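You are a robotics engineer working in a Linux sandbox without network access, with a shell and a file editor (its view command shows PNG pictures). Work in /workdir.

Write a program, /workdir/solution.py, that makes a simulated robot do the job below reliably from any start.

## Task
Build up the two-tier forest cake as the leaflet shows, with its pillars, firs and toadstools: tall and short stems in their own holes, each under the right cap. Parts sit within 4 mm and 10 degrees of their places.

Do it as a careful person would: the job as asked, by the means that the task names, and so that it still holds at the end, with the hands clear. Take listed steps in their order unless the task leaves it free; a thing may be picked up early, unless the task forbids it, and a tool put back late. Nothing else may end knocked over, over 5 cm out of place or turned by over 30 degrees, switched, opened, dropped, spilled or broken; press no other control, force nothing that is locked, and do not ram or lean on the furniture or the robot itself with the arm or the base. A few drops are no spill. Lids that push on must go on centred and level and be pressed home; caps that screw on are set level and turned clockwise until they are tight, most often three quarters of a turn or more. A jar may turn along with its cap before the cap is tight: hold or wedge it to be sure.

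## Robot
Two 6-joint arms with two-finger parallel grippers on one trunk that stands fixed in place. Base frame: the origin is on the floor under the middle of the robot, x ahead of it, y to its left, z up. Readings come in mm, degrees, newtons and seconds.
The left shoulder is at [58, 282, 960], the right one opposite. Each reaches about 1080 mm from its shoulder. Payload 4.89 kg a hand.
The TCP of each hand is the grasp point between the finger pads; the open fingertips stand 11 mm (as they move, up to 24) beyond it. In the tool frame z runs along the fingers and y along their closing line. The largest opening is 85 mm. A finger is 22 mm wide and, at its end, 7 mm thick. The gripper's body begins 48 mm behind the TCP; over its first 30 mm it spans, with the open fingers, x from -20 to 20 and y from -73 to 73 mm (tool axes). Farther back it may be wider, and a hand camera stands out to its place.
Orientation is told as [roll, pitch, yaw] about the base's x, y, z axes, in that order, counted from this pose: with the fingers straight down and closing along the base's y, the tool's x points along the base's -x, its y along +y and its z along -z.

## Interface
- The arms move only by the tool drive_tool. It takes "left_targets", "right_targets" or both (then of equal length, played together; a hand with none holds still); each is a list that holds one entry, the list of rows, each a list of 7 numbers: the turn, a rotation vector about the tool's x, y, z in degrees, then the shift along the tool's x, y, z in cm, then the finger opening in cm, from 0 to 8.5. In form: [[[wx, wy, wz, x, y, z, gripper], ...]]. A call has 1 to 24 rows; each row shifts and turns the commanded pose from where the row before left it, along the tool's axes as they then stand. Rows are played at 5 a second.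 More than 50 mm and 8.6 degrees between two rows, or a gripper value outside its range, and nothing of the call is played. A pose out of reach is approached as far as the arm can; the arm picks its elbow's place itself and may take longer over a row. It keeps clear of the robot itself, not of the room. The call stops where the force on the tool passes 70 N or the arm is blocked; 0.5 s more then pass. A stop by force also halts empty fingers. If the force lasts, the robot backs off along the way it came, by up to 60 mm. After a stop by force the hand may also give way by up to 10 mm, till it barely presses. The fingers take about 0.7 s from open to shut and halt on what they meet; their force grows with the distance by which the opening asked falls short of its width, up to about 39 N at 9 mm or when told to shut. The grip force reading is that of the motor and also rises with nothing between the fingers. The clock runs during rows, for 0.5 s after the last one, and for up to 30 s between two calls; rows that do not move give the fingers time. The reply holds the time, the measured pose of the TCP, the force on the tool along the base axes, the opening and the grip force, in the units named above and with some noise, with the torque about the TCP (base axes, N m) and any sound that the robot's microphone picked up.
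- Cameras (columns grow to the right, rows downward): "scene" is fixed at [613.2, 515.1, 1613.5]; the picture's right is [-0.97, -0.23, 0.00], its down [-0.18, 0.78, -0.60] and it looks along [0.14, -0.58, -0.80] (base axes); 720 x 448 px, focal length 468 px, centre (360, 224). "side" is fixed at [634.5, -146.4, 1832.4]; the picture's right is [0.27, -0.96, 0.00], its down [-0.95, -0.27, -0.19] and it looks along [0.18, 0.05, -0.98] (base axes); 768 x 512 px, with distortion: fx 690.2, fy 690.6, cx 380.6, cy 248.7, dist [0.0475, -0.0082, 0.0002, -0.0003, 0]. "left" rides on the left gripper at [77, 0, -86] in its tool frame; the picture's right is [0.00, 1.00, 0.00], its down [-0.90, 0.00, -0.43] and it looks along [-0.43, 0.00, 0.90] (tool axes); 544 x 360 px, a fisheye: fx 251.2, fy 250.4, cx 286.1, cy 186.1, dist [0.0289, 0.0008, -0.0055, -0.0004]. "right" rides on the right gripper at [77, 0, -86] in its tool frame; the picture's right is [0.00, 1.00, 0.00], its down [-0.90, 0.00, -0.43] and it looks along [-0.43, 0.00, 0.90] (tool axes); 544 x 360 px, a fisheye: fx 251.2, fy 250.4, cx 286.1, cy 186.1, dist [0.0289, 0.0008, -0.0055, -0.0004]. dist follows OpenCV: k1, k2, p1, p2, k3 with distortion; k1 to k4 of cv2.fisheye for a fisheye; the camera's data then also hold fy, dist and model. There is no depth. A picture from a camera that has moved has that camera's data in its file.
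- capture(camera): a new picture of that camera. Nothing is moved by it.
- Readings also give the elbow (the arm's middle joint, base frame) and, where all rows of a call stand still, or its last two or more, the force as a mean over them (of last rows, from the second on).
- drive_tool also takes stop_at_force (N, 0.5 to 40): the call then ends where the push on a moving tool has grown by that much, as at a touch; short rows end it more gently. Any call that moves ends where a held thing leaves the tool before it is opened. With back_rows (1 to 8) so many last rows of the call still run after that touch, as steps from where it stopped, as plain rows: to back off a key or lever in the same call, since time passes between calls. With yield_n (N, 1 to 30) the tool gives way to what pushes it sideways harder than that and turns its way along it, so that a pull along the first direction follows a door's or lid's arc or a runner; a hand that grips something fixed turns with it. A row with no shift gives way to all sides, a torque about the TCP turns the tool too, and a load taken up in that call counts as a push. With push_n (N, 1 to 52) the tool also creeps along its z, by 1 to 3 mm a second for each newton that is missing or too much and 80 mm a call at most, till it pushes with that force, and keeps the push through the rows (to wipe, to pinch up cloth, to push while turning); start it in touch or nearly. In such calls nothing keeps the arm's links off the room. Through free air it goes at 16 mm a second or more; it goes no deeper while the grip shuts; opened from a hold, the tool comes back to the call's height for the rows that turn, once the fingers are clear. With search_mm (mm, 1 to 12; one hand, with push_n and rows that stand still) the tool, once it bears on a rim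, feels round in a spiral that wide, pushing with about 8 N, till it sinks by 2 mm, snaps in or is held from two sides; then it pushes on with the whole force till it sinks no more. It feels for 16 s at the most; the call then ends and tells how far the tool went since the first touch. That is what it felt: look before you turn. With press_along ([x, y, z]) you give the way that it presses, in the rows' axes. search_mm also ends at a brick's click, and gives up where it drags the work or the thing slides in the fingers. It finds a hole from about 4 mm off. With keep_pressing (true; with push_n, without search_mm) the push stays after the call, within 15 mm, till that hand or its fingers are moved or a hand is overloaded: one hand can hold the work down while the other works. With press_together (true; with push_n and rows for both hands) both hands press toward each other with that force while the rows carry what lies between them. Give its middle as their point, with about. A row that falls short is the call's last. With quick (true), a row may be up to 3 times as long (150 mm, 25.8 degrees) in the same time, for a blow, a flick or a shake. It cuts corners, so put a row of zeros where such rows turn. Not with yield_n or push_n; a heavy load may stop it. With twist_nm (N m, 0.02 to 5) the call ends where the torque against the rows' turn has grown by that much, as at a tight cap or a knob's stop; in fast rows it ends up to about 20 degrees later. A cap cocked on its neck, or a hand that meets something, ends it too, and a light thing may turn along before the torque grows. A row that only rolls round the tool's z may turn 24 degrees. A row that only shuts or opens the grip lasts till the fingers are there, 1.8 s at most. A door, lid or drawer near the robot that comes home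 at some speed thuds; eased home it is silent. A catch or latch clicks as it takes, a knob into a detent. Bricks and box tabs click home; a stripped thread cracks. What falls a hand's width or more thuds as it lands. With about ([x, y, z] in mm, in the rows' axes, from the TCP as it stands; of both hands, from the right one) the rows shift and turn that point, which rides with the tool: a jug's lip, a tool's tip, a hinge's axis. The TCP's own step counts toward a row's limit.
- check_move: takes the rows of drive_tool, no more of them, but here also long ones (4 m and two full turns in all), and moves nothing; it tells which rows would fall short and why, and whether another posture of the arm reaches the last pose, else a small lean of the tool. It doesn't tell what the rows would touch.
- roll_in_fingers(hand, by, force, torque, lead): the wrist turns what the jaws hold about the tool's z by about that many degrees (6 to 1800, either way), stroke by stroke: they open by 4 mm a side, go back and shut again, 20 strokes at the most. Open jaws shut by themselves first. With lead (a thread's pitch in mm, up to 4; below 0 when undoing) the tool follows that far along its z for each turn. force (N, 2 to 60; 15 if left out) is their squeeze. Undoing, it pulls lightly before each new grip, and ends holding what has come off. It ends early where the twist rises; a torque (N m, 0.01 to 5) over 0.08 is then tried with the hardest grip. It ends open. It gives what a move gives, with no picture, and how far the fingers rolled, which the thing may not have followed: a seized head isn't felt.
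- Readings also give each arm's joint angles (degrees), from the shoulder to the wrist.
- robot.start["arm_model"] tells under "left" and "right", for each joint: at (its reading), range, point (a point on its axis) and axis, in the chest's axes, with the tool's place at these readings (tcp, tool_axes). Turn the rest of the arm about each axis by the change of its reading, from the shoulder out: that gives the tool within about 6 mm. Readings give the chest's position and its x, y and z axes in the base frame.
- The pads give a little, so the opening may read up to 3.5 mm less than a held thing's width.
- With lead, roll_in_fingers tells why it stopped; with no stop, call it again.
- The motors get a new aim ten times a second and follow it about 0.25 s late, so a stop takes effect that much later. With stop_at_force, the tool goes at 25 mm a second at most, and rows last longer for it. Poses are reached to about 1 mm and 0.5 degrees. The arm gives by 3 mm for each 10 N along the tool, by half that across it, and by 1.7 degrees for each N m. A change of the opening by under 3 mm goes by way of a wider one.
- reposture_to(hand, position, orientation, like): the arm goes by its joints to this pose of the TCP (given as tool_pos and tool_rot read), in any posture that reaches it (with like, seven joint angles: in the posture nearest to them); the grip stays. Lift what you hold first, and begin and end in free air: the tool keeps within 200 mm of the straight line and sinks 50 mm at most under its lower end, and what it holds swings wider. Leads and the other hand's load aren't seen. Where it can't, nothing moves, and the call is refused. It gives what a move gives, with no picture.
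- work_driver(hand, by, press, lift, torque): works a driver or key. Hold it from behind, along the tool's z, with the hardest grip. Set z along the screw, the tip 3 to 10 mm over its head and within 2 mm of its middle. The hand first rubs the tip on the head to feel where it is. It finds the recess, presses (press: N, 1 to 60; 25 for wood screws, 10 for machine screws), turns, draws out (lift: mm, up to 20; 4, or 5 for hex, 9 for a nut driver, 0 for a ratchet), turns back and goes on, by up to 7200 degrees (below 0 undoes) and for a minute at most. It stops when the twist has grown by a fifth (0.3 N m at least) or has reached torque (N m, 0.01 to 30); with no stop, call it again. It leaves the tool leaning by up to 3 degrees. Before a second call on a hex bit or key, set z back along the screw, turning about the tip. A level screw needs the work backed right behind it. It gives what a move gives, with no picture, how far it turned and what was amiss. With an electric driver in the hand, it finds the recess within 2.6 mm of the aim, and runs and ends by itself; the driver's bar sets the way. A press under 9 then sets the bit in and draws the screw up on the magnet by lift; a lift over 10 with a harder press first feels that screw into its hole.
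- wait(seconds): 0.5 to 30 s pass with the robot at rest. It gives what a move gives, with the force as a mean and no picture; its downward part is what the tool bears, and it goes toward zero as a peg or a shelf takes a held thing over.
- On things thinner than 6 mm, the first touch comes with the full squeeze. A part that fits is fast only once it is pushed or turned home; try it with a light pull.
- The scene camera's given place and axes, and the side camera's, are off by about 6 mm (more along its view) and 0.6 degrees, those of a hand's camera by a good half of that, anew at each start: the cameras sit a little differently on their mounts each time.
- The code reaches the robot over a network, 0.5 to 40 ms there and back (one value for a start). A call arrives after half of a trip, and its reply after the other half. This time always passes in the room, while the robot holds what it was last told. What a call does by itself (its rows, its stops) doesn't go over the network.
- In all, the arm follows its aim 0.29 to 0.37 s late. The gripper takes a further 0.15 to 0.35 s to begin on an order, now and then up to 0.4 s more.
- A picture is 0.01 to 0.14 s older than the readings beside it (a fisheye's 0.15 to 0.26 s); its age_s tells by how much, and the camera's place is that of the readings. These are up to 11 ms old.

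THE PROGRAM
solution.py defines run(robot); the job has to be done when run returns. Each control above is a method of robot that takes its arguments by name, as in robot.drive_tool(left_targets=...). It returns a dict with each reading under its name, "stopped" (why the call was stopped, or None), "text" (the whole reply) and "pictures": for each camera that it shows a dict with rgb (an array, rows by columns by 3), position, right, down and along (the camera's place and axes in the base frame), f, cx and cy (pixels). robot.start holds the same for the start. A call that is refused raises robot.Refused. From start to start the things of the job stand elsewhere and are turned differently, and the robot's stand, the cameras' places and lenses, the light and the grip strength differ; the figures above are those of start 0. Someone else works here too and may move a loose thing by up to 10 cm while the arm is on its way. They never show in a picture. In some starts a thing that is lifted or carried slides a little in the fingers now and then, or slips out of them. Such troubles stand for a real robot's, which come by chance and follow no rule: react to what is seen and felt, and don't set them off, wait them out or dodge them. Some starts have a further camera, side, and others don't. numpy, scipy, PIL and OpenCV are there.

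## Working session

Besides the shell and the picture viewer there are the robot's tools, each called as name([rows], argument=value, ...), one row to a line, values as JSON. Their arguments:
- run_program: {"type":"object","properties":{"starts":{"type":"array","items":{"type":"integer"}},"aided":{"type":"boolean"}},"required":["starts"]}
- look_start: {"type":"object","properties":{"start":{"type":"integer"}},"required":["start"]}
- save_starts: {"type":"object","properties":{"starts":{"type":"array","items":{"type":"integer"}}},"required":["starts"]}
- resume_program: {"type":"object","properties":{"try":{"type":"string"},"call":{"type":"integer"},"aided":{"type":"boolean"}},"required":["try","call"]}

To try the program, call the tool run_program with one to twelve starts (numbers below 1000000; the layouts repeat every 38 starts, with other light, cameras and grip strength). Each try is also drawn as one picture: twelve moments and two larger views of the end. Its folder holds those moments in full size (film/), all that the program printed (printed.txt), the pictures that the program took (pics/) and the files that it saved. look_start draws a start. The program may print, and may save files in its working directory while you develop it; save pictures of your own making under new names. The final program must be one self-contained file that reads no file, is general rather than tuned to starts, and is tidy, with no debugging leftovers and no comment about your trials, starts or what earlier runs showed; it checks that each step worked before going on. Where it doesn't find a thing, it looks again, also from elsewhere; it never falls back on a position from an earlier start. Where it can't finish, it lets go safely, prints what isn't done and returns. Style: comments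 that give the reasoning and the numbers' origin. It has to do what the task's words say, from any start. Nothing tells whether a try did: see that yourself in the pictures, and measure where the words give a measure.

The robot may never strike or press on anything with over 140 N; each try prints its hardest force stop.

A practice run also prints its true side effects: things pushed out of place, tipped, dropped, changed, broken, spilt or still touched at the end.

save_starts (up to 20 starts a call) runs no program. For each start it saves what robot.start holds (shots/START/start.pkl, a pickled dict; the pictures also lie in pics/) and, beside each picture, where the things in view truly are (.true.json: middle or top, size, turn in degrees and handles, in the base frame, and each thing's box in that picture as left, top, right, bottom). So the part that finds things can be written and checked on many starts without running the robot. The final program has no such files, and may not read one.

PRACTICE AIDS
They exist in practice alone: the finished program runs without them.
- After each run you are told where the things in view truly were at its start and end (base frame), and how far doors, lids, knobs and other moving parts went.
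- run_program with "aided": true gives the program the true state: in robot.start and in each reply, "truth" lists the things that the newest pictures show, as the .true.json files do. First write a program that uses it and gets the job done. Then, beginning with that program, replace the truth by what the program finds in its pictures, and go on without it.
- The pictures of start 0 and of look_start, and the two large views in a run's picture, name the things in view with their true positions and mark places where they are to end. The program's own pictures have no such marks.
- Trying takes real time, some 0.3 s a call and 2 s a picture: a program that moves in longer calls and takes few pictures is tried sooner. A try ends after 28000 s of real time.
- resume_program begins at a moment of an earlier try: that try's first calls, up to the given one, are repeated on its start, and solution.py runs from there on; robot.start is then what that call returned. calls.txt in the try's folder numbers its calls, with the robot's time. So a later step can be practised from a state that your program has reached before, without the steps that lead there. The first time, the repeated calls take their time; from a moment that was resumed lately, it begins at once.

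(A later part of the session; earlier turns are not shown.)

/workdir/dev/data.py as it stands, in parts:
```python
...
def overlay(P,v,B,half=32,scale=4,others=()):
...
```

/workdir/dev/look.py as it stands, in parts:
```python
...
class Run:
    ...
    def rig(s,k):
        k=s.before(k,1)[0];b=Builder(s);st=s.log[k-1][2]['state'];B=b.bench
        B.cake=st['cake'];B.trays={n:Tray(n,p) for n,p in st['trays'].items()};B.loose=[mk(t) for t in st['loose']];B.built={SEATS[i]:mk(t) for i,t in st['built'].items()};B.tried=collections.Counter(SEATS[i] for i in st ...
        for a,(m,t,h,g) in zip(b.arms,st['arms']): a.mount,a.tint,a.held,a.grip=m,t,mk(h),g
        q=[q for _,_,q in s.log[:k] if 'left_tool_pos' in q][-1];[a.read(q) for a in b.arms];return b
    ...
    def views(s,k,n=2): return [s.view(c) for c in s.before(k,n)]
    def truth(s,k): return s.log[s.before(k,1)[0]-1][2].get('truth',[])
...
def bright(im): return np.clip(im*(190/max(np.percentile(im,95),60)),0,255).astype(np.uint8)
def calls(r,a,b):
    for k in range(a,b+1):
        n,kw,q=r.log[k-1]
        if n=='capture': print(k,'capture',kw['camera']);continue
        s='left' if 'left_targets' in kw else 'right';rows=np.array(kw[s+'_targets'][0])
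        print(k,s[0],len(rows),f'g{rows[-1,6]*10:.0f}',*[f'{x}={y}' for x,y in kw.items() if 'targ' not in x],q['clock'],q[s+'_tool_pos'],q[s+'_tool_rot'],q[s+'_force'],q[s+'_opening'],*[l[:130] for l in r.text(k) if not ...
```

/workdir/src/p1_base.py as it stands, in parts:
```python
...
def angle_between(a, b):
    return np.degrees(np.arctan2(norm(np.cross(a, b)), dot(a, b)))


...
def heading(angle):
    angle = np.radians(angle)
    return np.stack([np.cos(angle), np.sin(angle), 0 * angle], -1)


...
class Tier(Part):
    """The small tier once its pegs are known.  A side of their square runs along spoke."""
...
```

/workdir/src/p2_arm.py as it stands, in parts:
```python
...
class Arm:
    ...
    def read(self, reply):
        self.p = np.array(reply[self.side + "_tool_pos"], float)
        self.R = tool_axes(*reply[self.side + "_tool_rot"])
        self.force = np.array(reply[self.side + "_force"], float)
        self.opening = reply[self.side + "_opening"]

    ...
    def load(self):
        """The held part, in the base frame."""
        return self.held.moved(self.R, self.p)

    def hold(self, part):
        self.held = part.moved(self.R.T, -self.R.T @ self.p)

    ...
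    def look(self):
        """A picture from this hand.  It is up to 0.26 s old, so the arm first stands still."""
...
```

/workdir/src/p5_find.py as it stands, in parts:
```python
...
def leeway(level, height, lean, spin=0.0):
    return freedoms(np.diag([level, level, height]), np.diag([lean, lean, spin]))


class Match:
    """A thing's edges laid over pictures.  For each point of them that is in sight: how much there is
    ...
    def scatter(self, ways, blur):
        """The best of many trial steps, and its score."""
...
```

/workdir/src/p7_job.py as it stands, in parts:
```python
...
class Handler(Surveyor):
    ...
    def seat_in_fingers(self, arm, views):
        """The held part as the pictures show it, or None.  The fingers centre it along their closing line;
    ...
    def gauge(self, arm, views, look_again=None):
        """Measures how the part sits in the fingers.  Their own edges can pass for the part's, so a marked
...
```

run_program(starts=[0,2,6,22,25,28], aided=true)

```text
start 0: the program ran to its end; ended at 2058 s after 1343 calls; force stops 0; side effects: none; picture: runs/025_start0/film.png
truly, at the start (base frame, mm): forest cake middle [828.0, -118.0, 780.0], turned 2.0 degrees; cake pillar middle [898.0, 230.0, 801.0], turned -90.0 degrees; cake pillar middle [898.0, 180.0, 801.0], turned -90.0 degrees; cake pillar middle [898.0, 130.0, 801.0], turned -90.0 degrees; cake pillar middle [898.0, 80.0, 801.0], turned -90.0 degrees; small cake tier middle [913.0, -388.0, 791.0], turned 65.0 degrees; tall toadstool stem middle [798.0, 180.0, 788.0], turned -90.0 degrees; red toadstool cap middle [758.0, -317.0, 756.0], turned 76.0 degrees; short toadstool stem middle [738.0, 288.0, 761.0], turned -96.0 degrees; yellow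 toadstool cap middle [657.0, -398.0, 759.0], turned -83.0 degrees; short toadstool stem middle [748.0, 80.0, 777.0], turned -90.0 degrees; brown toadstool cap middle [732.0, -454.0, 758.0], turned -83.0 degrees; tall toadstool stem middle [798.0, 80.0, 788.0], turned -90.0 degrees; yellow toadstool cap middle [664.0, -462.0, 759.0], turned -83.0 degrees; short toadstool stem middle [748.0, 130.0, 777.0], turned -90.0 degrees; brown toadstool cap middle [649.0, -335.0, 758.0], turned -83.0 degrees
truly, at the end (base frame, mm): forest cake middle [828.0, -118.0, 780.0], turned 2.0 degrees; cake pillar middle [798.0, -61.0, 815.0], turned -128.0 degrees; cake pillar middle [854.0, -59.0, 815.0], turned -60.0 degrees; cake pillar middle [799.0, -117.0, 815.0], turned -68.0 degrees; cake pillar middle [855.0, -115.0, 815.0], turned -75.0 degrees; small cake tier middle [826.0, -88.0, 912.0], turned 1.0 degrees; tall toadstool stem middle [755.0, -153.0, 841.0], turned -61.0 degrees; red toadstool cap middle [755.0, -153.0, 876.0], turned 82.0 degrees; short toadstool stem middle [799.0, -194.0, 830.0], turned -47.0 degrees; yellow toadstool cap middle [903.0, -149.0, 877.0], turned -143.0 degrees; short toadstool stem middle [749.0, -219.0, 765.0], turned -89.0 degrees; brown toadstool cap middle [749.0, -219.0, 788.0], turned -112.0 degrees; tall toadstool stem middle [902.0, -149.0, 841.0], turned -45.0 degrees; yellow toadstool cap middle [799.0, -194.0, 854.0], turned 130.0 degrees; short toadstool stem middle [861.0, -192.0, 830.0], turned -75.0 degrees; brown toadstool cap middle [861.0, -191.0, 853.0], turned -165.0 degrees

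start 2: the program ran to its end; ended at 1597 s after 1033 calls; force stops 0; side effects: none; picture: runs/025_start2/film.png
truly, at the start (base frame, mm): forest cake middle [807.0, -75.0, 780.0], turned -94.0 degrees; cake pillar middle [898.0, 280.0, 801.0], turned -90.0 degrees; cake pillar middle [898.0, 230.0, 801.0], turned -90.0 degrees; cake pillar middle [898.0, 180.0, 801.0], turned -90.0 degrees; cake pillar middle [898.0, 130.0, 801.0], turned -90.0 degrees; small cake tier middle [877.0, -361.0, 791.0], turned -170.0 degrees; tall toadstool stem middle [798.0, 230.0, 788.0], turned -90.0 degrees; red toadstool cap middle [733.0, -312.0, 758.0], turned -86.0 degrees; short toadstool stem middle [767.0, 356.0, 761.0], turned 164.0 degrees; yellow toadstool cap middle [669.0, -381.0, 759.0], turned -86.0 degrees; short toadstool stem middle [705.0, 134.0, 761.0], turned -27.0 degrees; brown toadstool cap middle [741.0, -440.0, 758.0], turned -86.0 degrees; tall toadstool stem middle [798.0, 130.0, 788.0], turned -90.0 degrees; yellow toadstool cap middle [673.0, -445.0, 759.0], turned -86.0 degrees; short toadstool stem middle [714.0, 188.0, 761.0], turned -41.0 degrees; brown toadstool cap middle [665.0, -317.0, 758.0], turned -86.0 degrees
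truly, at the end (base frame, mm): forest cake middle [807.0, -75.0, 780.0], turned -94.0 degrees; cake pillar middle [863.0, -107.0, 815.0], turned -128.0 degrees; cake pillar middle [866.0, -52.0, 815.0], turned -90.0 degrees; cake pillar middle [810.0, -48.0, 815.0], turned -120.0 degrees; cake pillar middle [807.0, -104.0, 815.0], turned 173.0 degrees; small cake tier middle [837.0, -78.0, 912.0], turned 176.0 degrees; tall toadstool stem middle [780.0, 0.0, 841.0], turned -166.0 degrees; red toadstool cap middle [780.0, 0.0, 876.0], turned -28.0 degrees; short toadstool stem middle [715.0, 13.0, 765.0], turned 75.0 degrees; yellow toadstool cap middle [735.0, -40.0, 854.0], turned 9.0 degrees; short toadstool stem middle [735.0, -40.0, 830.0], turned 12.0 degrees; brown toadstool cap middle [731.0, -100.0, 853.0], turned -179.0 degrees; tall toadstool stem middle [769.0, -146.0, 841.0], turned -74.0 degrees; yellow toadstool cap middle [769.0, -146.0, 877.0], turned -87.0 degrees; short toadstool stem middle [730.0, -100.0, 830.0], turned 57.0 degrees; brown toadstool cap middle [715.0, 12.0, 788.0], turned -58.0 degrees

start 6: the program ran to its end; ended at 1658 s after 1101 calls; force stops 0; side effects: none; picture: runs/025_start6/film.png
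truly, at the start (base frame, mm): forest cake middle [796.0, -198.0, 780.0], turned -87.0 degrees; cake pillar middle [898.0, 180.0, 801.0], turned -90.0 degrees; cake pillar middle [898.0, 130.0, 801.0], turned -90.0 degrees; cake pillar middle [898.0, 80.0, 801.0], turned -90.0 degrees; cake pillar middle [898.0, 30.0, 801.0], turned -90.0 degrees; small cake tier middle [958.0, -470.0, 791.0], turned -96.0 degrees; tall toadstool stem middle [798.0, 130.0, 788.0], turned -90.0 degrees; red toadstool cap middle [736.0, -414.0, 758.0], turned -72.0 degrees; short toadstool stem middle [781.0, 235.0, 747.0], turned -1.0 degrees; yellow toadstool cap middle [691.0, -496.0, 759.0], turned -72.0 degrees; short toadstool stem middle [748.0, 30.0, 777.0], turned -90.0 degrees; brown toadstool cap middle [775.0, -536.0, 758.0], turned -72.0 degrees; tall toadstool stem middle [807.0, -8.0, 772.0], turned -136.0 degrees; yellow toadstool cap middle [711.0, -557.0, 759.0], turned -72.0 degrees; short toadstool stem middle [748.0, 80.0, 777.0], turned -90.0 degrees; brown toadstool cap middle [671.0, -435.0, 758.0], turned -72.0 degrees
truly, at the end (base frame, mm): forest cake middle [796.0, -198.0, 780.0], turned -87.0 degrees; cake pillar middle [797.0, -169.0, 815.0], turned -135.0 degrees; cake pillar middle [852.0, -166.0, 815.0], turned -165.0 degrees; cake pillar middle [856.0, -223.0, 815.0], turned -82.0 degrees; cake pillar middle [799.0, -225.0, 815.0], turned -67.0 degrees; small cake tier middle [826.0, -197.0, 912.0], turned -88.0 degrees; tall toadstool stem middle [759.0, -125.0, 841.0], turned -121.0 degrees; red toadstool cap middle [827.0, -196.0, 965.0], turned -96.0 degrees; short toadstool stem middle [720.0, -171.0, 830.0], turned -164.0 degrees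; yellow toadstool cap middle [766.0, -273.0, 877.0], turned -6.0 degrees; short toadstool stem middle [694.0, -121.0, 765.0], turned 129.0 degrees; brown toadstool cap middle [723.0, -232.0, 853.0], turned -12.0 degrees; tall toadstool stem middle [767.0, -273.0, 841.0], turned -128.0 degrees; yellow toadstool cap middle [719.0, -171.0, 854.0], turned -142.0 degrees; short toadstool stem middle [723.0, -231.0, 830.0], turned -113.0 degrees; brown toadstool cap middle [694.0, -121.0, 788.0], turned 3.0 degrees

start 22: the program ran to its end; ended at 1909 s after 1209 calls; force stops 0; side effects: none; picture: runs/025_start22/film.png
truly, at the start (base frame, mm): forest cake middle [813.0, -135.0, 780.0], turned -90.0 degrees; cake pillar middle [963.0, 222.0, 801.0], turned -100.0 degrees; cake pillar middle [954.0, 173.0, 801.0], turned -100.0 degrees; cake pillar middle [946.0, 123.0, 801.0], turned -100.0 degrees; cake pillar middle [938.0, 74.0, 801.0], turned -100.0 degrees; small cake tier middle [909.0, -433.0, 791.0], turned 88.0 degrees; tall toadstool stem middle [856.0, 190.0, 788.0], turned -100.0 degrees; red toadstool cap middle [743.0, -362.0, 758.0], turned -69.0 degrees; short toadstool stem middle [738.0, 310.0, 761.0], turned 180.0 degrees; yellow toadstool cap middle [703.0, -446.0, 759.0], turned -69.0 degrees; short toadstool stem middle [790.0, 99.0, 777.0], turned -100.0 degrees; brown toadstool cap middle [789.0, -481.0, 758.0], turned -69.0 degrees; tall toadstool stem middle [815.0, 61.0, 772.0], turned -128.0 degrees; yellow toadstool cap middle [743.0, -525.0, 759.0], turned -134.0 degrees; short toadstool stem middle [798.0, 149.0, 777.0], turned -100.0 degrees; brown toadstool cap middle [659.0, -400.0, 758.0], turned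 169.0 degrees
truly, at the end (base frame, mm): forest cake middle [813.0, -135.0, 780.0], turned -90.0 degrees; cake pillar middle [871.0, -107.0, 815.0], turned -145.0 degrees; cake pillar middle [814.0, -163.0, 815.0], turned -152.0 degrees; cake pillar middle [814.0, -107.0, 815.0], turned -130.0 degrees; cake pillar middle [871.0, -164.0, 815.0], turned -84.0 degrees; small cake tier middle [843.0, -136.0, 912.0], turned 0.0 degrees; tall toadstool stem middle [781.0, -62.0, 841.0], turned -144.0 degrees; red toadstool cap middle [842.0, -136.0, 965.0], turned -100.0 degrees; short toadstool stem middle [715.0, -53.0, 765.0], turned 31.0 degrees; yellow toadstool cap middle [737.0, -105.0, 854.0], turned -142.0 degrees; short toadstool stem middle [737.0, -165.0, 830.0], turned -81.0 degrees; brown toadstool cap middle [737.0, -165.0, 853.0], turned 93.0 degrees; tall toadstool stem middle [781.0, -209.0, 841.0], turned -120.0 degrees; yellow toadstool cap middle [781.0, -209.0, 877.0], turned -15.0 degrees; short toadstool stem middle [738.0, -105.0, 830.0], turned 131.0 degrees; brown toadstool cap middle [716.0, -53.0, 788.0], turned 125.0 degrees

start 25: the program ran to its end; ended at 1739 s after 1126 calls; force stops 0; side effects: none; picture: runs/025_start25/film.png
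truly, at the start (base frame, mm): forest cake middle [815.0, 12.0, 780.0], turned -89.0 degrees; cake pillar middle [812.0, 386.0, 801.0], turned -82.0 degrees; cake pillar middle [820.0, 337.0, 801.0], turned -82.0 degrees; cake pillar middle [827.0, 287.0, 801.0], turned -82.0 degrees; cake pillar middle [834.0, 238.0, 801.0], turned -82.0 degrees; small cake tier middle [923.0, -231.0, 791.0], turned -91.0 degrees; tall toadstool stem middle [721.0, 322.0, 788.0], turned -82.0 degrees; red toadstool cap middle [788.0, -266.0, 758.0], turned -102.0 degrees; short toadstool stem middle [761.0, 453.0, 761.0], turned 149.0 degrees; yellow toadstool cap middle [708.0, -315.0, 759.0], turned -102.0 degrees; short toadstool stem middle [649.0, 216.0, 761.0], turned -30.0 degrees; brown toadstool cap middle [761.0, -391.0, 758.0], turned -102.0 degrees; tall toadstool stem middle [735.0, 223.0, 788.0], turned -82.0 degrees; yellow toadstool cap middle [695.0, -377.0, 759.0], turned -102.0 degrees; short toadstool stem middle [624.0, 248.0, 747.0], turned 112.0 degrees; brown toadstool cap middle [695.0, -245.0, 758.0], turned 41.0 degrees
truly, at the end (base frame, mm): forest cake middle [815.0, 12.0, 780.0], turned -89.0 degrees; cake pillar middle [816.0, -16.0, 815.0], turned -82.0 degrees; cake pillar middle [872.0, 42.0, 815.0], turned -82.0 degrees; cake pillar middle [816.0, 41.0, 815.0], turned -112.0 degrees; cake pillar middle [873.0, -14.0, 815.0], turned -140.0 degrees; small cake tier middle [845.0, 13.0, 912.0], turned 1.0 degrees; tall toadstool stem middle [781.0, 86.0, 841.0], turned -125.0 degrees; red toadstool cap middle [782.0, 86.0, 876.0], turned -21.0 degrees; short toadstool stem middle [740.0, 42.0, 830.0], turned 88.0 degrees; yellow toadstool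 cap middle [782.0, -61.0, 877.0], turned 8.0 degrees; short toadstool stem middle [740.0, -19.0, 830.0], turned -3.0 degrees; brown toadstool cap middle [741.0, -19.0, 853.0], turned -109.0 degrees; tall toadstool stem middle [783.0, -62.0, 841.0], turned 175.0 degrees; yellow toadstool cap middle [740.0, 42.0, 854.0], turned -117.0 degrees; short toadstool stem middle [716.0, 93.0, 765.0], turned 156.0 degrees; brown toadstool cap middle [715.0, 93.0, 788.0], turned 121.0 degrees

start 28: the program ran to its end; ended at 275 s after 154 calls; force stops 0; side effects: none; picture: runs/025_start28/film.png
truly, at the start (base frame, mm): forest cake middle [895.0, -54.0, 780.0], turned -88.0 degrees; cake pillar middle [987.0, 322.0, 801.0], turned -92.0 degrees; cake pillar middle [986.0, 272.0, 801.0], turned -92.0 degrees; cake pillar middle [984.0, 222.0, 801.0], turned -92.0 degrees; cake pillar middle [983.0, 172.0, 801.0], turned -92.0 degrees; small cake tier middle [949.0, -317.0, 791.0], turned -124.0 degrees; tall toadstool stem middle [886.0, 275.0, 788.0], turned -92.0 degrees; red toadstool cap middle [807.0, -284.0, 758.0], turned -104.0 degrees; short toadstool stem middle [769.0, 384.0, 761.0], turned 24.0 degrees; yellow toadstool cap middle [725.0, -329.0, 759.0], turned -104.0 degrees; short toadstool stem middle [833.0, 176.0, 777.0], turned -92.0 degrees; brown toadstool cap middle [775.0, -408.0, 758.0], turned -104.0 degrees; tall toadstool stem middle [888.0, 138.0, 772.0], turned 132.0 degrees; yellow toadstool cap middle [702.0, -432.0, 756.0], turned -177.0 degrees; short toadstool stem middle [754.0, 198.0, 761.0], turned -66.0 degrees; brown toadstool cap middle [741.0, -267.0, 758.0], turned -104.0 degrees
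truly, at the end (base frame, mm): forest cake middle [895.0, -54.0, 780.0], turned -88.0 degrees; cake pillar middle [987.0, 322.0, 801.0], turned -92.0 degrees; cake pillar middle [986.0, 272.0, 801.0], turned -92.0 degrees; cake pillar middle [984.0, 222.0, 801.0], turned -92.0 degrees; cake pillar middle [983.0, 172.0, 801.0], turned -92.0 degrees; small cake tier middle [949.0, -317.0, 791.0], turned -124.0 degrees; tall toadstool stem middle [886.0, 275.0, 788.0], turned -92.0 degrees; red toadstool cap middle [807.0, -284.0, 758.0], turned -104.0 degrees; short toadstool stem middle [769.0, 384.0, 761.0], turned 24.0 degrees; yellow toadstool cap middle [746.0, 247.0, 751.0], turned 47.0 degrees; short toadstool stem middle [833.0, 176.0, 777.0], turned -92.0 degrees; brown toadstool cap middle [775.0, -408.0, 758.0], turned -104.0 degrees; tall toadstool stem middle [888.0, 138.0, 772.0], turned 132.0 degrees; yellow toadstool cap middle [702.0, -432.0, 756.0], turned -177.0 degrees; short toadstool stem middle [754.0, 198.0, 761.0], turned -66.0 degrees; brown toadstool cap middle [742.0, -266.0, 758.0], turned -105.0 degrees
```

```bash
cd /workdir; for d in runs/025_*; do echo == $d; grep -v '^$' $d/printed.txt | grep -E 'dropped|found|Troub|Stopp|HAND|taken|left \[|MISS|Error|PICK (yellow|brown).*lean [0-9][0-9]|DETOUR|calls' | cut -c1-200 | head -40; done
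```

```text
== runs/025_start0
[  93   153] dropped yellow [ 709.1 -536.3  925.1] 170
[ 103   168] found ['yellow [ 657 -399  748] lean 0 sc 0.79', 'yellow [ 712 -568  762] lean 165 sc 0.69']
[ 131   216] dropped brown [ 829.  -519.8  850. ] 95
[ 141   230] found ['brown [ 733 -455  748] lean 0 sc 0.76', 'brown [ 832 -563  760] lean 168 sc 0.68']
[ 165   272] dropped yellow [674.2 159.1 905.1] 145
[ 177   292] found ['yellow [ 713 -571  761] lean 163 sc 0.68', 'yellow [646 144 761] lean 163 sc 0.70']
[ 578   844] PICK yellow [ 713 -571  761] lean 163 sc 0.68 r tilt 180@6 (0,11) cost 5
Trouble: the yellow lies otherwise than it seemed, and needs another grip
[ 693  1055]   lower MISS (0, 0) short 11.0 off [-1.6  0.3] force [ 0.3 -1.1 -0.3]
[ 710  1077]   lower MISS (0, 0) short 9.7 off [-1.6  1.3] force [-0.3  0.   0.1]
[ 718  1084]   lower MISS (2.5, 0) short 11.9 off [ 0.7 -3.2] force [-0.4  0.  -0.4]
[ 726  1091]   lower MISS (-2.5, 0) short 11.5 off [-1.1  2.1] force [-0.7  0.   0. ]
Trouble: the yellow does not go into its place
Trouble: there is no room for the hand at the yellow's place
[ 758  1155] PICK yellow [646 144 761] lean 163 sc 0.70 l tilt 180@6 (0,11) cost 5
Trouble: a yellow is no longer where it was
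[ 780  1191] PICK yellow [ 722 -578  762] lean 179 sc 0.71 r tilt -170@6 (0,11) cost 5
[ 798  1220] HAND_OVER
[ 814  1244]   taken 30.6 [-1.  -0.7 25.9] [-0. -0. -1.] [0.2 0.  0.5]
Trouble: there is no room for the hand at the yellow's place
[ 877  1338] PICK brown [ 832 -563  760] lean 167 sc 0.66 r tilt 180@6 (0,11) cost 5
[ 897  1366] HAND_OVER
[ 913  1390]   taken 34.8 [ 0.5 -0.9 23.6] [-0. -0. -1.] [-0.9 -0.4  0. ]
Trouble: there is no room for the hand at the brown's place
[1014  1530] PICK yellow [610 131 762] lean 164 sc 0.68 l tilt 170@6 (0,11) cost 6
[1031  1560] HAND_OVER
[1048  1584]   taken 30.8 [-0.3  0.6 25. ] [-0. -0. -1.] [-0.7 -0.2  0.5]
[1343  2058] left []
calls 1343 pics 229 cpu 165 MB 296
== runs/025_start2
[  94   164] dropped yellow [677.7 363.6 992.4] 235
[ 106   187] found ['yellow [ 674 -445  748] lean 1 sc 0.78', 'yellow [678 361 759] lean 113 sc 0.69']
[ 133   233] dropped brown [988.8  49.6 913.6] 158
[ 145   258] found ['brown [ 666 -317  748] lean 0 sc 0.76', 'brown [988  49 758] lean 92 sc 0.78']
[ 172   305] dropped yellow [663.   56.8 878. ] 123
[ 182   325] found ['yellow [678 361 759] lean 113 sc 0.69', 'yellow [677  28 761] lean 163 sc 0.68']
[ 562   853] PICK yellow [678 361 759] lean 113 sc 0.69 l tilt 70@6 (-4,7) cost 25
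[ 597   909] PICK brown [988  49 758] lean 92 sc 0.78 l tilt -70@6 (4,7) cost 24
[ 677  1022] PICK yellow [677  28 761] lean 163 sc 0.68 l tilt 180@6 (-6,5) cost 12
[ 697  1060] HAND_OVER
[ 714  1087]   taken 31.3 [-0.6 -1.  22.4] [-0. -0. -1.] [-0.1  0.   0.3]
[ 889  1365]   lower MISS (0, 0) short 14.1 off [-0.1 -0. ] force [-1.  -0.4 -0.6]
[1033  1597] left []
calls 1033 pics 176 cpu 119 MB 292
== runs/025_start22
[  94   166] dropped yellow [ 736.3  187.1 1011.2] 254
[ 106   188] found ['yellow [ 742 -524  748] lean 1 sc 0.76', 'yellow [695 183 762] lean 163 sc 0.70']
[ 132   228] dropped brown [1006.7  -10.   926.8] 173
[ 145   253] found ['brown [ 659 -399  748] lean 0 sc 0.72', 'brown [992 -38 760] lean 165 sc 0.72']
[ 172   300] dropped yellow [687.5  45.2 873.5] 118
[ 182   319] found ['yellow [703 181 761] lean 162 sc 0.65', 'yellow [692  39 759] lean 114 sc 0.74']
[ 560   862] PICK yellow [703 181 761] lean 162 sc 0.65 l tilt 180@6 (0,11) cost 5
Trouble: a yellow is no longer where it was
[ 587   914] PLAN_DETOUR
Trouble: no grip has room for a yellow
[ 607   954] PICK yellow [734 168 762] lean 162 sc 0.65 l tilt -170@6 (0,11) cost 6
[ 623   978] HAND_OVER
[ 639  1003]   taken 30.8 [ 0.1 -0.4 23.4] [-0. -0. -1.] [ 0.2  0.1 -0.6]
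[ 660  1032] PICK brown [992 -38 760] lean 165 sc 0.72 l tilt -140@6 (-6,5) cost 33
[ 683  1074] HAND_OVER
[ 699  1097]   taken 34.8 [ 2.   0.9 20.9] [-0. -0. -1.] [ 0.3 -1.   0.3]
[ 757  1173] PLAN_DETOUR
Trouble: no grip has room for a yellow
[ 781  1221] PICK yellow [691  39 759] lean 115 sc 0.73 l tilt 150@6 (0,11) cost 8
[ 797  1244] HAND_OVER
[ 813  1268]   taken 30.0 [-0.9 -1.1 22.8] [-0.  0. -1.] [-0.2 -0.3  1.1]
[ 933  1456] PLAN_DETOUR
Trouble: a tier is no longer where it was
[1209  1909] left []
calls 1209 pics 216 cpu 154 MB 290
== runs/025_start25
[  92   160] dropped yellow [ 867.9 -353.2  999.2] 239
[ 102   178] found ['yellow [ 695 -377  748] lean 0 sc 0.73', 'yellow [ 869 -352  758] lean 112 sc 0.76']
[ 128   224] dropped brown [929.6 175.2 927.6] 174
[ 140   248] found ['brown [ 762 -391  748] lean 1 sc 0.77', 'brown [896 159 760] lean 169 sc 0.70']
[ 167   292] Trouble the right arm did not get to its goal: it fell short
[ 549   833] PICK brown [896 159 760] lean 169 sc 0.70 l tilt 170@6 (0,11) cost 11
[ 565   859] HAND_OVER
[ 582   889]   taken 33.9 [ 1.3 -0.3 23.6] [ 0.  0. -1.] [ 0.2  0.5 -0.2]
Trouble: a red is no longer where it was
[ 745  1118] PICK yellow [ 869 -352  758] lean 113 sc 0.75 r tilt -60@6 (0,11) cost 21
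Trouble: the tier cannot be made out in the fingers
Trouble: the tier is not seen where it was put
[1126  1739] left []
calls 1126 pics 198 cpu 126 MB 296
== runs/025_start28
[  92   167] dropped yellow [ 769.1  259.8 1017.2] 258
[ 104   191] found ['yellow [ 703 -427  747] lean 27 sc 0.67', 'yellow [746 247 762] lean 180 sc 0.72']
[ 128   228] Trouble the right arm finds no way to [1059.   76.  907.]
IndexError: list index out of range
calls 154 pics 36 cpu 27 MB 293
== runs/025_start6
[  93   162] dropped yellow [ 847.  -455.9  973.7] 219
[ 103   180] found ['yellow [ 711 -557  748] lean 1 sc 0.80', 'yellow [ 831 -446  762] lean 163 sc 0.72']
[ 118   211] Trouble a brown is no longer where it was
[ 149   259] dropped yellow [ 890.  -601.7  901.7] 148
[ 159   275] found ['yellow [ 831 -446  762] lean 163 sc 0.72', 'yellow [ 878 -580  762] lean 162 sc 0.73']
[ 571   858] PICK yellow [ 831 -446  762] lean 163 sc 0.72 r tilt 170@6 (0,11) cost 6
Trouble: a yellow is no longer where it was
[ 593   894] PICK yellow [ 861 -552  762] lean 166 sc 0.77 r tilt 160@6 (0,11) cost 8
[ 610   926] HAND_OVER
[ 626   950]   taken 30.8 [-0.3  0.1 22.2] [ 0. -0. -1.] [-0.1  0.  -0.1]
[ 720  1079] PICK yellow [ 803 -421  762] lean 165 sc 0.69 r tilt 180@6 (-4,7) cost 7
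[ 739  1107] HAND_OVER
[ 755  1131]   taken 30.6 [-1.2 -1.4 24. ] [-0.  0. -1.] [-0.3  0.1  0.2]
Trouble: there is no room for the hand at the yellow's place
[1101  1658] left []
calls 1101 pics 186 cpu 119 MB 288
```

```bash
cd /workdir && grep -v '^$' runs/025_start0/printed.txt | awk '/\[ 578/,/\[ 880/' | grep -v 'lower in' | cut -c1-170; echo; grep -v '^$' runs/025_start25/printed.txt | tail -32 | cut -c1-170; echo;  grep -v '^$' runs/025_start22/printed.txt | awk '/\[ 560/,/\[ 607/' | cut -c1-170;  grep -v '^$' runs/025_start22/printed.txt | awk '/\[ 757/,/\[ 781/' | cut -c1-170
```

```text
[ 578   844]   left d [ 0.7 -0.1  0.7] lean 0.9 sc 0.64 
[ 578   844] PICK yellow [ 713 -571  761] lean 163 sc 0.68 r tilt 180@6 (0,11) cost 5
Trouble: the yellow lies otherwise than it seemed, and needs another grip
[ 593   875] PICK yellow [ 714 -586  740] lean 1 sc 0.40 r tilt 0@8 (-4,7) cost 9
[ 608   900]   got d [-0.1 -2.6  0.1] sc 0.00 open 32.0
[ 627   933]   gauge TWICE d [ -3.4   0.2 -10.2] ang 25.3 sc 0.50 sight 1.8 eye [-156   42   63]
[ 641   963]   gauge TWICE d [-2.1  0.3 -0. ] ang 12.3 sc 0.55 sight 1.9 eye [-146  150   57]
[ 659   996]   gauge TWICE d [-1.2  0.3 -2.8] ang 25.1 sc 0.59 sight 2.1 eye [-86 141  49]
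[ 676  1030]   gauge TWICE d [-0.2 -0.2 -2.3] ang 25.1 sc 0.66 sight 2.1 eye [-84 150  54]
[ 685  1047]   gauge d [0.1 0.4 0.2] ang 0.5 sc 0.59 sight 1.3 eye [-109  112   79]
[ 693  1055]   lower MISS (0, 0) short 11.0 off [-1.6  0.3] force [ 0.3 -1.1 -0.3]
[ 703  1070]   gauge d [ 5.8 -0.2 -1.7] ang 0.1 sc 0.50 sight 1.2 eye [106 184  56]
[ 710  1077]   lower MISS (0, 0) short 9.7 off [-1.6  1.3] force [-0.3  0.   0.1]
[ 718  1084]   lower MISS (2.5, 0) short 11.9 off [ 0.7 -3.2] force [-0.4  0.  -0.4]
[ 726  1091]   lower MISS (-2.5, 0) short 11.5 off [-1.1  2.1] force [-0.7  0.   0. ]
Trouble: the yellow does not go into its place
[ 731  1103] EMPTY
[ 741  1126] PUT_DOWN
Trouble: there is no room for the hand at the yellow's place
[ 748  1143] SEARCH
[ 758  1155] stock cake [ 828.1 -118.5    2. ] built 10 loose 10 missing {}
[ 758  1155] PICK yellow [646 144 761] lean 163 sc 0.70 l tilt 180@6 (0,11) cost 5
Trouble: a yellow is no longer where it was
[ 770  1177] SEARCH
[ 780  1191] stock cake [ 828.1 -118.5    2. ] built 10 loose 10 missing {}
[ 780  1191] PICK yellow [ 722 -578  762] lean 179 sc 0.71 r tilt -170@6 (0,11) cost 5
[ 797  1220]   got d [0.6 0.2 0.1] sc 0.00 open 31.1
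[ 798  1220] HAND_OVER
[ 806  1233]   gauge d [ 2.1  0.3 -2. ] ang 1.2 sc 0.68 sight 1.3 eye [-126  149   23]
[ 814  1244]   taken 30.6 [-1.  -0.7 25.9] [-0. -0. -1.] [0.2 0.  0.5]
Trouble: there is no room for the hand at the yellow's place
[ 818  1254] EMPTY
[ 827  1273] PUT_DOWN
[ 836  1285]   left d [-1.   1.  -0.2] lean 0.1 sc 0.81 LOOSE
[ 836  1285] PICK yellow [666 155 740] lean 0 sc 0.81 r tilt -10@6 (6,5) cost 14
[ 854  1312]   got d [ 1.1 -0.6  0.3] sc 0.00 open 31.1
[ 865  1328]   gauge d [ 0.2 -0.1 -0.7] ang 0.2 sc 0.76 sight 1.2 eye [-113  109   72]
[ 877  1338]   left d [-0.5 -0.7  0.4] lean 0.7 sc 0.72 
[ 877  1338] PICK brown [ 832 -563  760] lean 167 sc 0.66 r tilt 180@6 (0,11) cost 5
[ 896  1366]   got d [-0.1 -0.3  0.2] sc 0.00 open 34.4
[ 897  1366] HAND_OVER
[ 905  1379]   gauge d [ 2.1  0.4 -1.2] ang 1.5 sc 0.60 sight 1.3 eye [-104  159   14]
[ 913  1390]   taken 34.8 [ 0.5 -0.9 23.6] [-0. -0. -1.] [-0.9 -0.4  0. ]
Trouble: there is no room for the hand at the brown's place
[ 917  1399] EMPTY
[ 926  1421] PUT_DOWN
[ 935  1432]   left d [0.8 0.  0.1] lean 0.2 sc 0.82 LOOSE
[ 935  1432] PICK brown [667 154 740] lean 0 sc 0.82 r tilt -10@8 (4,7) cost 14
[ 953  1458]   got d [ 1.1 -0.   0.1] sc 0.00 open 33.5
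[ 963  1472]   gauge d [ 0.1 -0.1 -1.2] ang 0.9 sc 0.76 sight 1.1 eye [-182  104   59]
[ 975  1482]   left d [0.6 0.4 0.3] lean 2.2 sc 0.71 
[ 975  1482] PICK red [ 755 -317  745] lean 15 sc 0.50 r tilt -10@6 (0,7) cost 8
[ 993  1507]   got d [-0.1 -0.4  0.9] sc 0.00 open 40.7
[1002  1519]   gauge d [ 0.2 -0.1 -1.2] ang 0.8 sc 0.67 sight 1.2 eye [-53 203  59]
[1014  1530]   left d [0.8 0.1 0.6] lean 1.3 sc 0.63 
[1014  1530] PICK yellow [610 131 762] lean 164 sc 0.68 l tilt 170@6 (0,11) cost 6
[1030  1559]   got d [ 0.6 -0.3  0.3] sc 0.00 open 30.7
[1031  1560] HAND_OVER
[1040  1574]   gauge d [-0.8  0.1  1.6] ang 1.1 sc 0.76 sight 1.3 eye [-122 -143   25]
[1048  1584]   taken 30.8 [-0.3  0.6 25. ] [-0. -0. -1.] [-0.7 -0.2  0.5]
[1057  1604]   gauge d [-0.5 -0.4  0.2] ang 0.5 sc 0.67 sight 1.2 eye [-183  105   57]
[1069  1615]   left d [ 0.5 -0.2  0.3] lean 0.5 sc 0.70 
[1069  1615] PICK fir [848 179 756] lean 0 sc 0.58 l tilt -20@28 (0,11) cost 7
[1084  1655]   got d [-0.3  0.2  0. ] sc 0.00 open 28.4
[1095  1670]   gauge d [-0.5 -0.3  0.4] ang 0.5 sc 0.41 sight 1.1 eye [  -2 -195   92]
[1107  1682]   left d [-0.2  0.1 -0. ] lean 0.0 sc 0.51 
[1107  1682] PICK fir [834 319 740] lean 0 sc 0.54 l tilt -30@28 (0,11) cost 16
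[1126  1717]   got d [0.3 0.3 0. ] sc 0.00 open 28.4
[1136  1730]   gauge d [ 0.   0.1 -2.5] ang 3.4 sc 0.55 sight 0.6 eye [ -42 -169  121]
[1149  1743]   left d [ 0.6 -0.4  0. ] lean 0.1 sc 0.53 
[1149  1743] PICK fir [848 129 756] lean 0 sc 0.59 r tilt 50@58 (6,5) cost 27
[1167  1783]   got d [ 0.5 -0.   0. ] sc 0.00 open 17.7
[1177  1803]   gauge d [ 0.3 -0.1 -0.4] ang 0.3 sc 0.50 sight 1.2 eye [ 55 212 153]
[1189  1814]   left d [-0.3  0.2  0. ] lean 0.1 sc 0.47 
[1189  1814] PICK fir [848  79 756] lean 0 sc 0.50 r tilt -10@58 (-4,7) cost 30
[1203  1841]   got d [0.2 0.2 0. ] sc 0.00 open 17.8
[1214  1856]   gauge d [ 1.4  0.4 -0.6] ang 0.9 sc 0.52 sight 0.9 eye [-70 122  99]
[1226  1867]   left d [ 0.7 -0.6  0. ] lean 0.2 sc 0.58 
[1226  1867] INSPECT
[1244  1902] stock cake [ 827.4 -118.6    1.6] built 18 loose 2 missing {}
[1244  1902] PICK tier [ 913 -388  740] lean 0 sc 0.65 r tilt -10@80 (0,11) cost 5
[1259  1924]   got d [ 0.4 -0.1  0. ] sc 0.00 open 15.9
[1268  1938]   gauge d [ 0.4  0.  -0.1] ang 0.2 sc 0.51 sight 1.8 eye [ 39 145 -80]
[1276  1958]   gauge d [-0.5  0.7  0.2] ang 0.6 sc 0.52 sight 1.8 eye [ 57 209   1]
[1288  1972]   left d [0.3 0.8 0. ] lean 0.4 sc 0.58 
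[1288  1972] PICK red [ 724 -391  748] lean 1 sc 0.53 r tilt -10@8 (4,7) cost 9
[1305  1996]   got d [1.1 0.9 0.3] sc 0.00 open 41.3
[1314  2008]   gauge d [ 0.5 -0.1 -1.3] ang 0.2 sc 0.60 sight 1.2 eye [-43 161  44]
[1325  2019]   left d [ 1.  -0.3  0.6] lean 1.6 sc 0.61 
[1325  2019] INSPECT
[1342  2053] stock cake [ 827.4 -118.6    1.6] built 20 loose 0 missing {}
[1343  2058] left []
calls 1343 pics 229 cpu 165 MB 296

[ 898  1349] PICK fir [785 230 756] lean 0 sc 0.49 r tilt -30@28 (0,11) cost 14
[ 917  1385]   got d [-0.1  0.6 -0. ] sc 0.00 open 28.6
[ 927  1400]   gauge d [ 1.1 -0.6 -1.1] ang 0.8 sc 0.54 sight 0.8 eye [-195  -48   90]
[ 933  1407]   lower in (0, 0) short 0.7 off [-0.4  0.5] force [0.1 0.5 0.6]
[ 939  1412]   left d [-0.3  0.4  0. ] lean 0.2 sc 0.50 
[ 939  1412] INSPECT
[ 956  1446] stock cake [815.2  11.4 270.4] built 18 loose 2 missing {}
[ 956  1446] PICK tier [ 923 -231  740] lean 0 sc 0.65 r tilt -20@80 (0,11) cost 6
[ 971  1469]   got d [-0.2  0.1  0. ] sc 0.00 open 16.0
Trouble: the tier cannot be made out in the fingers
[ 985  1499] EMPTY
[ 994  1518] PUT_DOWN
Trouble: the tier is not seen where it was put
[1003  1534] SEARCH
[1012  1549] stock cake [815.2  11.4 270.4] built 18 loose 2 missing {}
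[1012  1549] INSPECT
[1026  1578] stock cake [815.2  11.4 270.4] built 18 loose 2 missing {}
[1026  1578] PICK tier [ 900 -243  740] lean 0 sc 0.65 r tilt -10@80 (0,11) cost 7
[1041  1599]   got d [-0.2  0.   0. ] sc 0.00 open 16.2
[1050  1613]   gauge d [-0.5 -0.1  0.1] ang 0.4 sc 0.50 sight 1.9 eye [ 44 145 -79]
[1058  1634]   gauge d [ 0.9 -0.5 -1.1] ang 0.3 sc 0.51 sight 1.8 eye [-217    4    3]
[1064  1643]   lower in (0, 0) short 1.0 off [1.2 0.6] force [-0.6 -0.5 -2.3]
[1070  1648]   left d [1.  0.5 0.1] lean 0.1 sc 0.55 
[1070  1648] PICK red [ 719 -315  748] lean 1 sc 0.55 r tilt -10@6 (6,5) cost 11
[1088  1675]   got d [-0.8  0.5  0.3] sc 0.00 open 41.0
[1097  1689]   gauge d [ 0.6  0.1 -2.3] ang 0.2 sc 0.67 sight 1.2 eye [-150   83   55]
[1103  1695]   lower in (0, 0) short 1.9 off [ 0.6 -0.3] force [ 0.6 -0.8  0.5]
[1109  1700]   left d [-0.5  0.3  1. ] lean 1.9 sc 0.67 
[1109  1700] INSPECT
[1125  1734] stock cake [815.2  11.4 270.4] built 20 loose 0 missing {}
[1126  1739] left []
calls 1126 pics 198 cpu 126 MB 296

[ 560   862]   left d [ 0.4 -0.4  0.2] lean 0.3 sc 0.68 
[ 560   862] PICK yellow [703 181 761] lean 162 sc 0.65 l tilt 180@6 (0,11) cost 5
Trouble: a yellow is no longer where it was
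[ 577   896] SEARCH
[ 587   914] stock cake [ 812.5 -135.4  269.6] built 10 loose 10 missing {}
[ 587   914] PLAN_DETOUR
Trouble: no grip has room for a yellow
[ 597   934] SEARCH
[ 607   954] stock cake [ 812.7 -135.4  269.6] built 10 loose 10 missing {}
[ 757  1173]   left d [ 0.   0.5 -0.2] lean 1.5 sc 0.62 
[ 757  1173] PLAN_DETOUR
Trouble: no grip has room for a yellow
[ 771  1202] SEARCH
[ 781  1221] stock cake [ 813.2 -135.4  269.8] built 13 loose 7 missing {}
```

```bash
cd /workdir && cat > dev/t4.py <<'E'
exec(open('/workdir/dev/look.py').read())
r=Run('025_start25');calls(r,969,1003)
ks=[k for k in r.caps if 971<k<=1003];print(ks)
ims=[cv2.resize(bright(cv2.imread(r.files[k])),None,fx=.8,fy=.8) for k in ks][:9]
while len(ims)%3: ims.append(ims[0]*0)
cv2.imwrite('v/a.png',np.vstack([np.hstack(ims[i:i+3]) for i in range(0,len(ims),3)]))
for k in ks: print(k,[(t['centre'],t.get('size')) for t in r.truth(k) if 'tier' in t['name']])
E
python3 dev/t4.py | cut -c1-150
```

```text
969 r 1 g25 1466.0 [919.3, -232.9, 832.9] [0.1, -20.3, 14.9] [-0.4, 0.0, -0.1] 23.9
970 r 1 g25 1467.1 [918.0, -231.7, 830.8] [0.0, -19.7, 15.0] [0.0, 0.3, -0.7] 23.9
971 r 4 g0 1469.0 [918.1, -231.9, 831.1] [0.0, -19.7, 15.0] [-0.1, -1.2, 0.5] 16.0
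972 r 1 g0 1469.9 [918.1, -231.4, 838.3] [0.0, -19.7, 15.0] [0.7, 0.0, -1.0] 16.0
973 r 1 g0 1470.8 [918.1, -232.2, 843.2] [0.0, -19.8, 15.0] [-0.7, -0.4, 2.2] 16.0
974 r 14 g0 1474.3 [621.6, -36.7, 1093.4] [0.0, -19.6, 0.0] [0.0, 0.4, -1.9] 16.0
975 l 24 g37 1479.9 [543.7, 133.6, 1003.5] [117.4, 9.6, 157.2] [0.3, 0.1, 0.0] 37.1
976 l 5 g37 1481.5 [586.5, 72.3, 996.6] [122.8, -26.6, 150.2] [0.3, -0.3, 0.4] 37.1
977 l 1 g37 1482.4 [586.4, 72.5, 996.6] [122.8, -26.5, 150.3] [0.1, -0.2, 0.0] 37.1
978 capture left
979 r 1 g0 1483.3 [621.6, -37.1, 1093.8] [0.0, -19.7, 0.1] [-0.1, 0.0, -1.5] 16.0
980 capture right
981 l 24 g37 1491.8 [468.1, 403.7, 1041.4] [-19.7, 28.3, 9.6] [0.8, 0.6, -0.2] 37.1
982 l 5 g37 1493.5 [476.5, 516.7, 1051.4] [-0.5, 0.2, 0.1] [-0.1, -0.6, 0.2] 37.1
983 l 19 g37 1498.0 [815.4, 39.7, 977.9] [-7.1, 4.1, 28.5] [-0.5, -1.1, 0.7] 37.1
984 l 1 g37 1498.9 [815.4, 40.0, 977.9] [-7.3, 4.1, 28.5] [0.0, -0.1, -0.2] 37.1
985 capture left
986 r 2 g0 1500.1 [621.8, -37.1, 1094.0] [0.0, -19.7, 0.1] [0.0, -0.4, -2.6] 16.0
987 l 19 g37 1504.7 [480.6, 517.3, 1051.1] [0.1, -0.1, 0.1] [-0.3, 0.3, -0.7] 37.1
988 l 12 g37 1507.8 [732.7, 258.8, 925.7] [13.2, 9.8, -56.9] [0.5, -0.6, 0.7] 37.1
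989 l 1 g37 1508.7 [732.5, 259.1, 925.6] [13.2, 9.7, -56.9] [-0.5, -0.2, -0.6] 37.1
990 capture left
991 l 12 g37 1512.0 [479.7, 520.1, 1048.9] [-0.2, 0.0, 0.1] [-0.1, -0.2, 0.5] 37.1
992 l 23 g37 1517.5 [792.6, -135.0, 982.2] [0.2, 47.4, 75.0] [-0.1, -0.4, -0.1] 37.1
993 l 1 g37 1518.3 [792.6, -134.9, 982.1] [0.1, 47.5, 74.9] [-0.7, 0.6, -0.2] 37.1
994 capture left
995 l 23 g37 1523.9 [478.0, 517.0, 1046.1] [-0.2, -0.1, 0.2] [-0.5, 0.5, 0.0] 37.1
996 r 14 g0 1527.4 [925.0, -234.4, 857.5] [-0.9, -18.2, 15.1] [-4.5, 4.2, 28.4] 16.9
997 r 1 g0 stop_at_force=4.0 1528.6 [925.9, -234.3, 851.4] [-0.8, -18.4, 15.1] [0.5, 1.2, -2.6] 15.8 stopped in row 1 (right hand): the force on the t
998 r 4 g24 1530.5 [925.8, -234.2, 851.9] [-0.8, -18.4, 15.1] [0.4, 0.6, 0.9] 24.4
999 r 4 g24 1532.0 [925.5, -234.2, 903.0] [-0.8, -18.5, 15.1] [0.5, -0.6, -0.6] 24.4
1000 l 1 g37 1532.8 [478.3, 516.9, 1046.0] [-0.1, 0.0, 0.2] [0.1, 0.0, -0.2] 37.1
1001 capture left
1002 r 1 g24 1533.7 [925.5, -234.2, 902.8] [-0.8, -18.4, 15.1] [-0.8, -0.3, -0.1] 24.4
1003 capture right
[978, 980, 985, 990, 994, 1001, 1003]
978 [([626.0, -37.0, 1038.0], [126.0, 126.0, 102.0])]
980 [([626.0, -37.0, 1038.0], [126.0, 126.0, 102.0])]
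985 [([626.0, -37.0, 1038.0], [126.0, 126.0, 102.0])]
990 [([626.0, -37.0, 1038.0], [126.0, 126.0, 102.0])]
994 [([626.0, -37.0, 1038.0], [126.0, 126.0, 102.0])]
1001 [([899.0, -243.0, 791.0], [126.0, 126.0, 102.0])]
1003 [([899.0, -243.0, 791.0], [126.0, 126.0, 102.0])]
```

View /workdir/v/a.png

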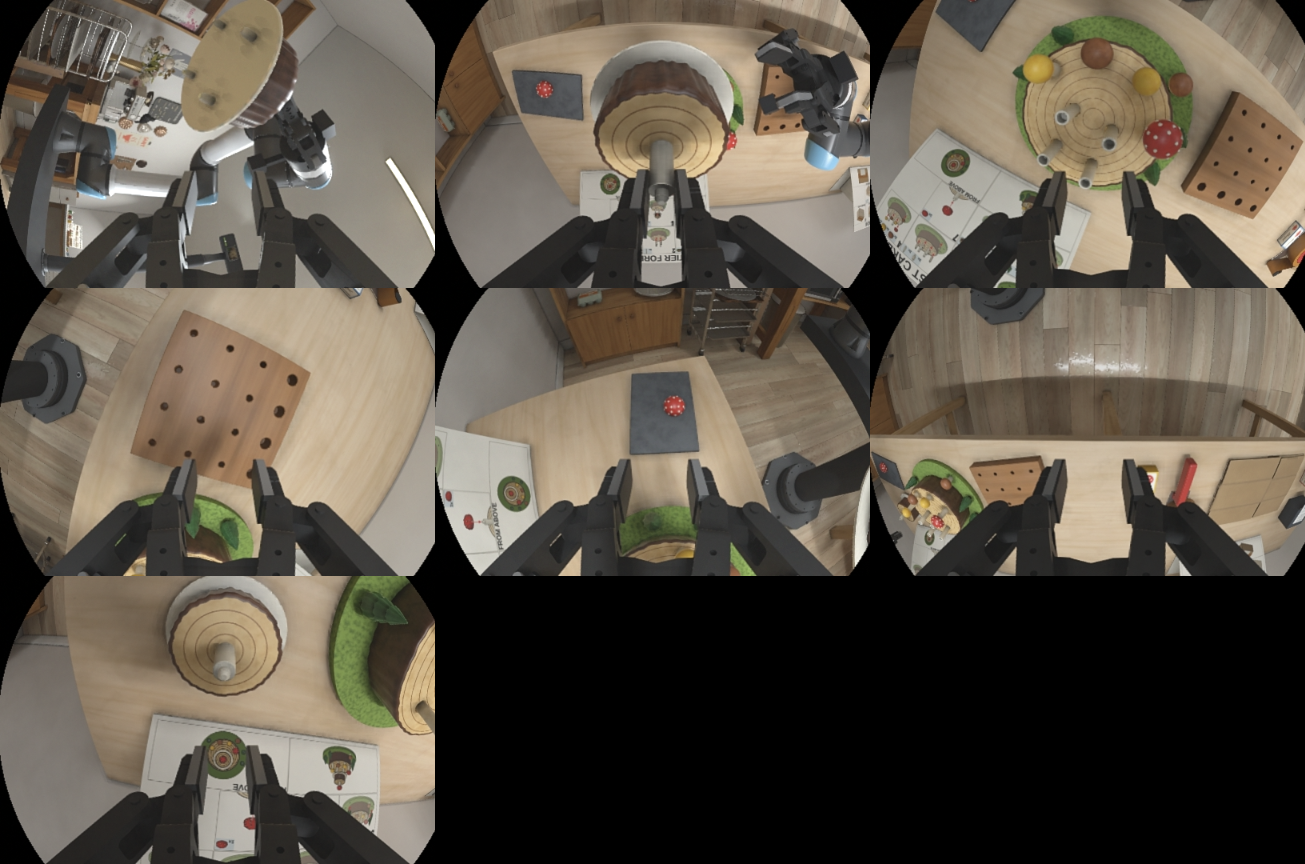

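```bash
cd /workdir && cat > dev/t4.py <<'E'
exec(open('/workdir/dev/look.py').read())
r=Run('025_start25');b=r.rig(980);arm=b.arms[1];vs=r.views(980,2)
e=arm.load();print(type(e),e.middle,e.axis)
P=b.seat_in_fingers(arm,vs);print(P and (P.middle,P.axis,P.score,P.sight,angle_between(P.axis,e.axis)))
arm.hold(P)
body=arm.load()
trials=[Tier(body.foot,body.axis,heading(a)) for a in np.arange(0.,90,4)]
sc=[Match(t,vs[:1],b.bench).scatter(leeway(.5,.5,.3,2),.8)[1] for t in trials];print(np.round(sc,2))
arm.hold(trials[np.argmax(sc)]);b.gauge(arm,vs);P=arm.load();print(P.middle,P.axis,vs[0].load.score,arm.held.foot,arm.held.axis)
cv2.imwrite('v/a.png',np.hstack([overlay(P,v,b.bench,110,3) for v in vs])[...,::-1])
E
python3 dev/t4.py | cut -c1-200
```

```text
<class '__main__.Part'> [ 626.55  -37.09 1053.74] [0. 0. 1.]
(array([ 626.64,  -36.47, 1038.25]), array([-0., -0.,  1.]), np.float64(0.5327878497884727), 1.851948711158192, np.float64(0.19216922917876644))
[0.14 0.15 0.14 0.13 0.12 0.12 0.09 0.05 0.06 0.1  0.1  0.13 0.14 0.12 0.07 0.08 0.12 0.14 0.17 0.28 0.3  0.21 0.14]
[ 626.87  -36.42 1038.21] [-0. -0.  1.] 0.4624615389603894 [ 30.77   0.68 102.19] [-0.33 -0.   -0.94]
```

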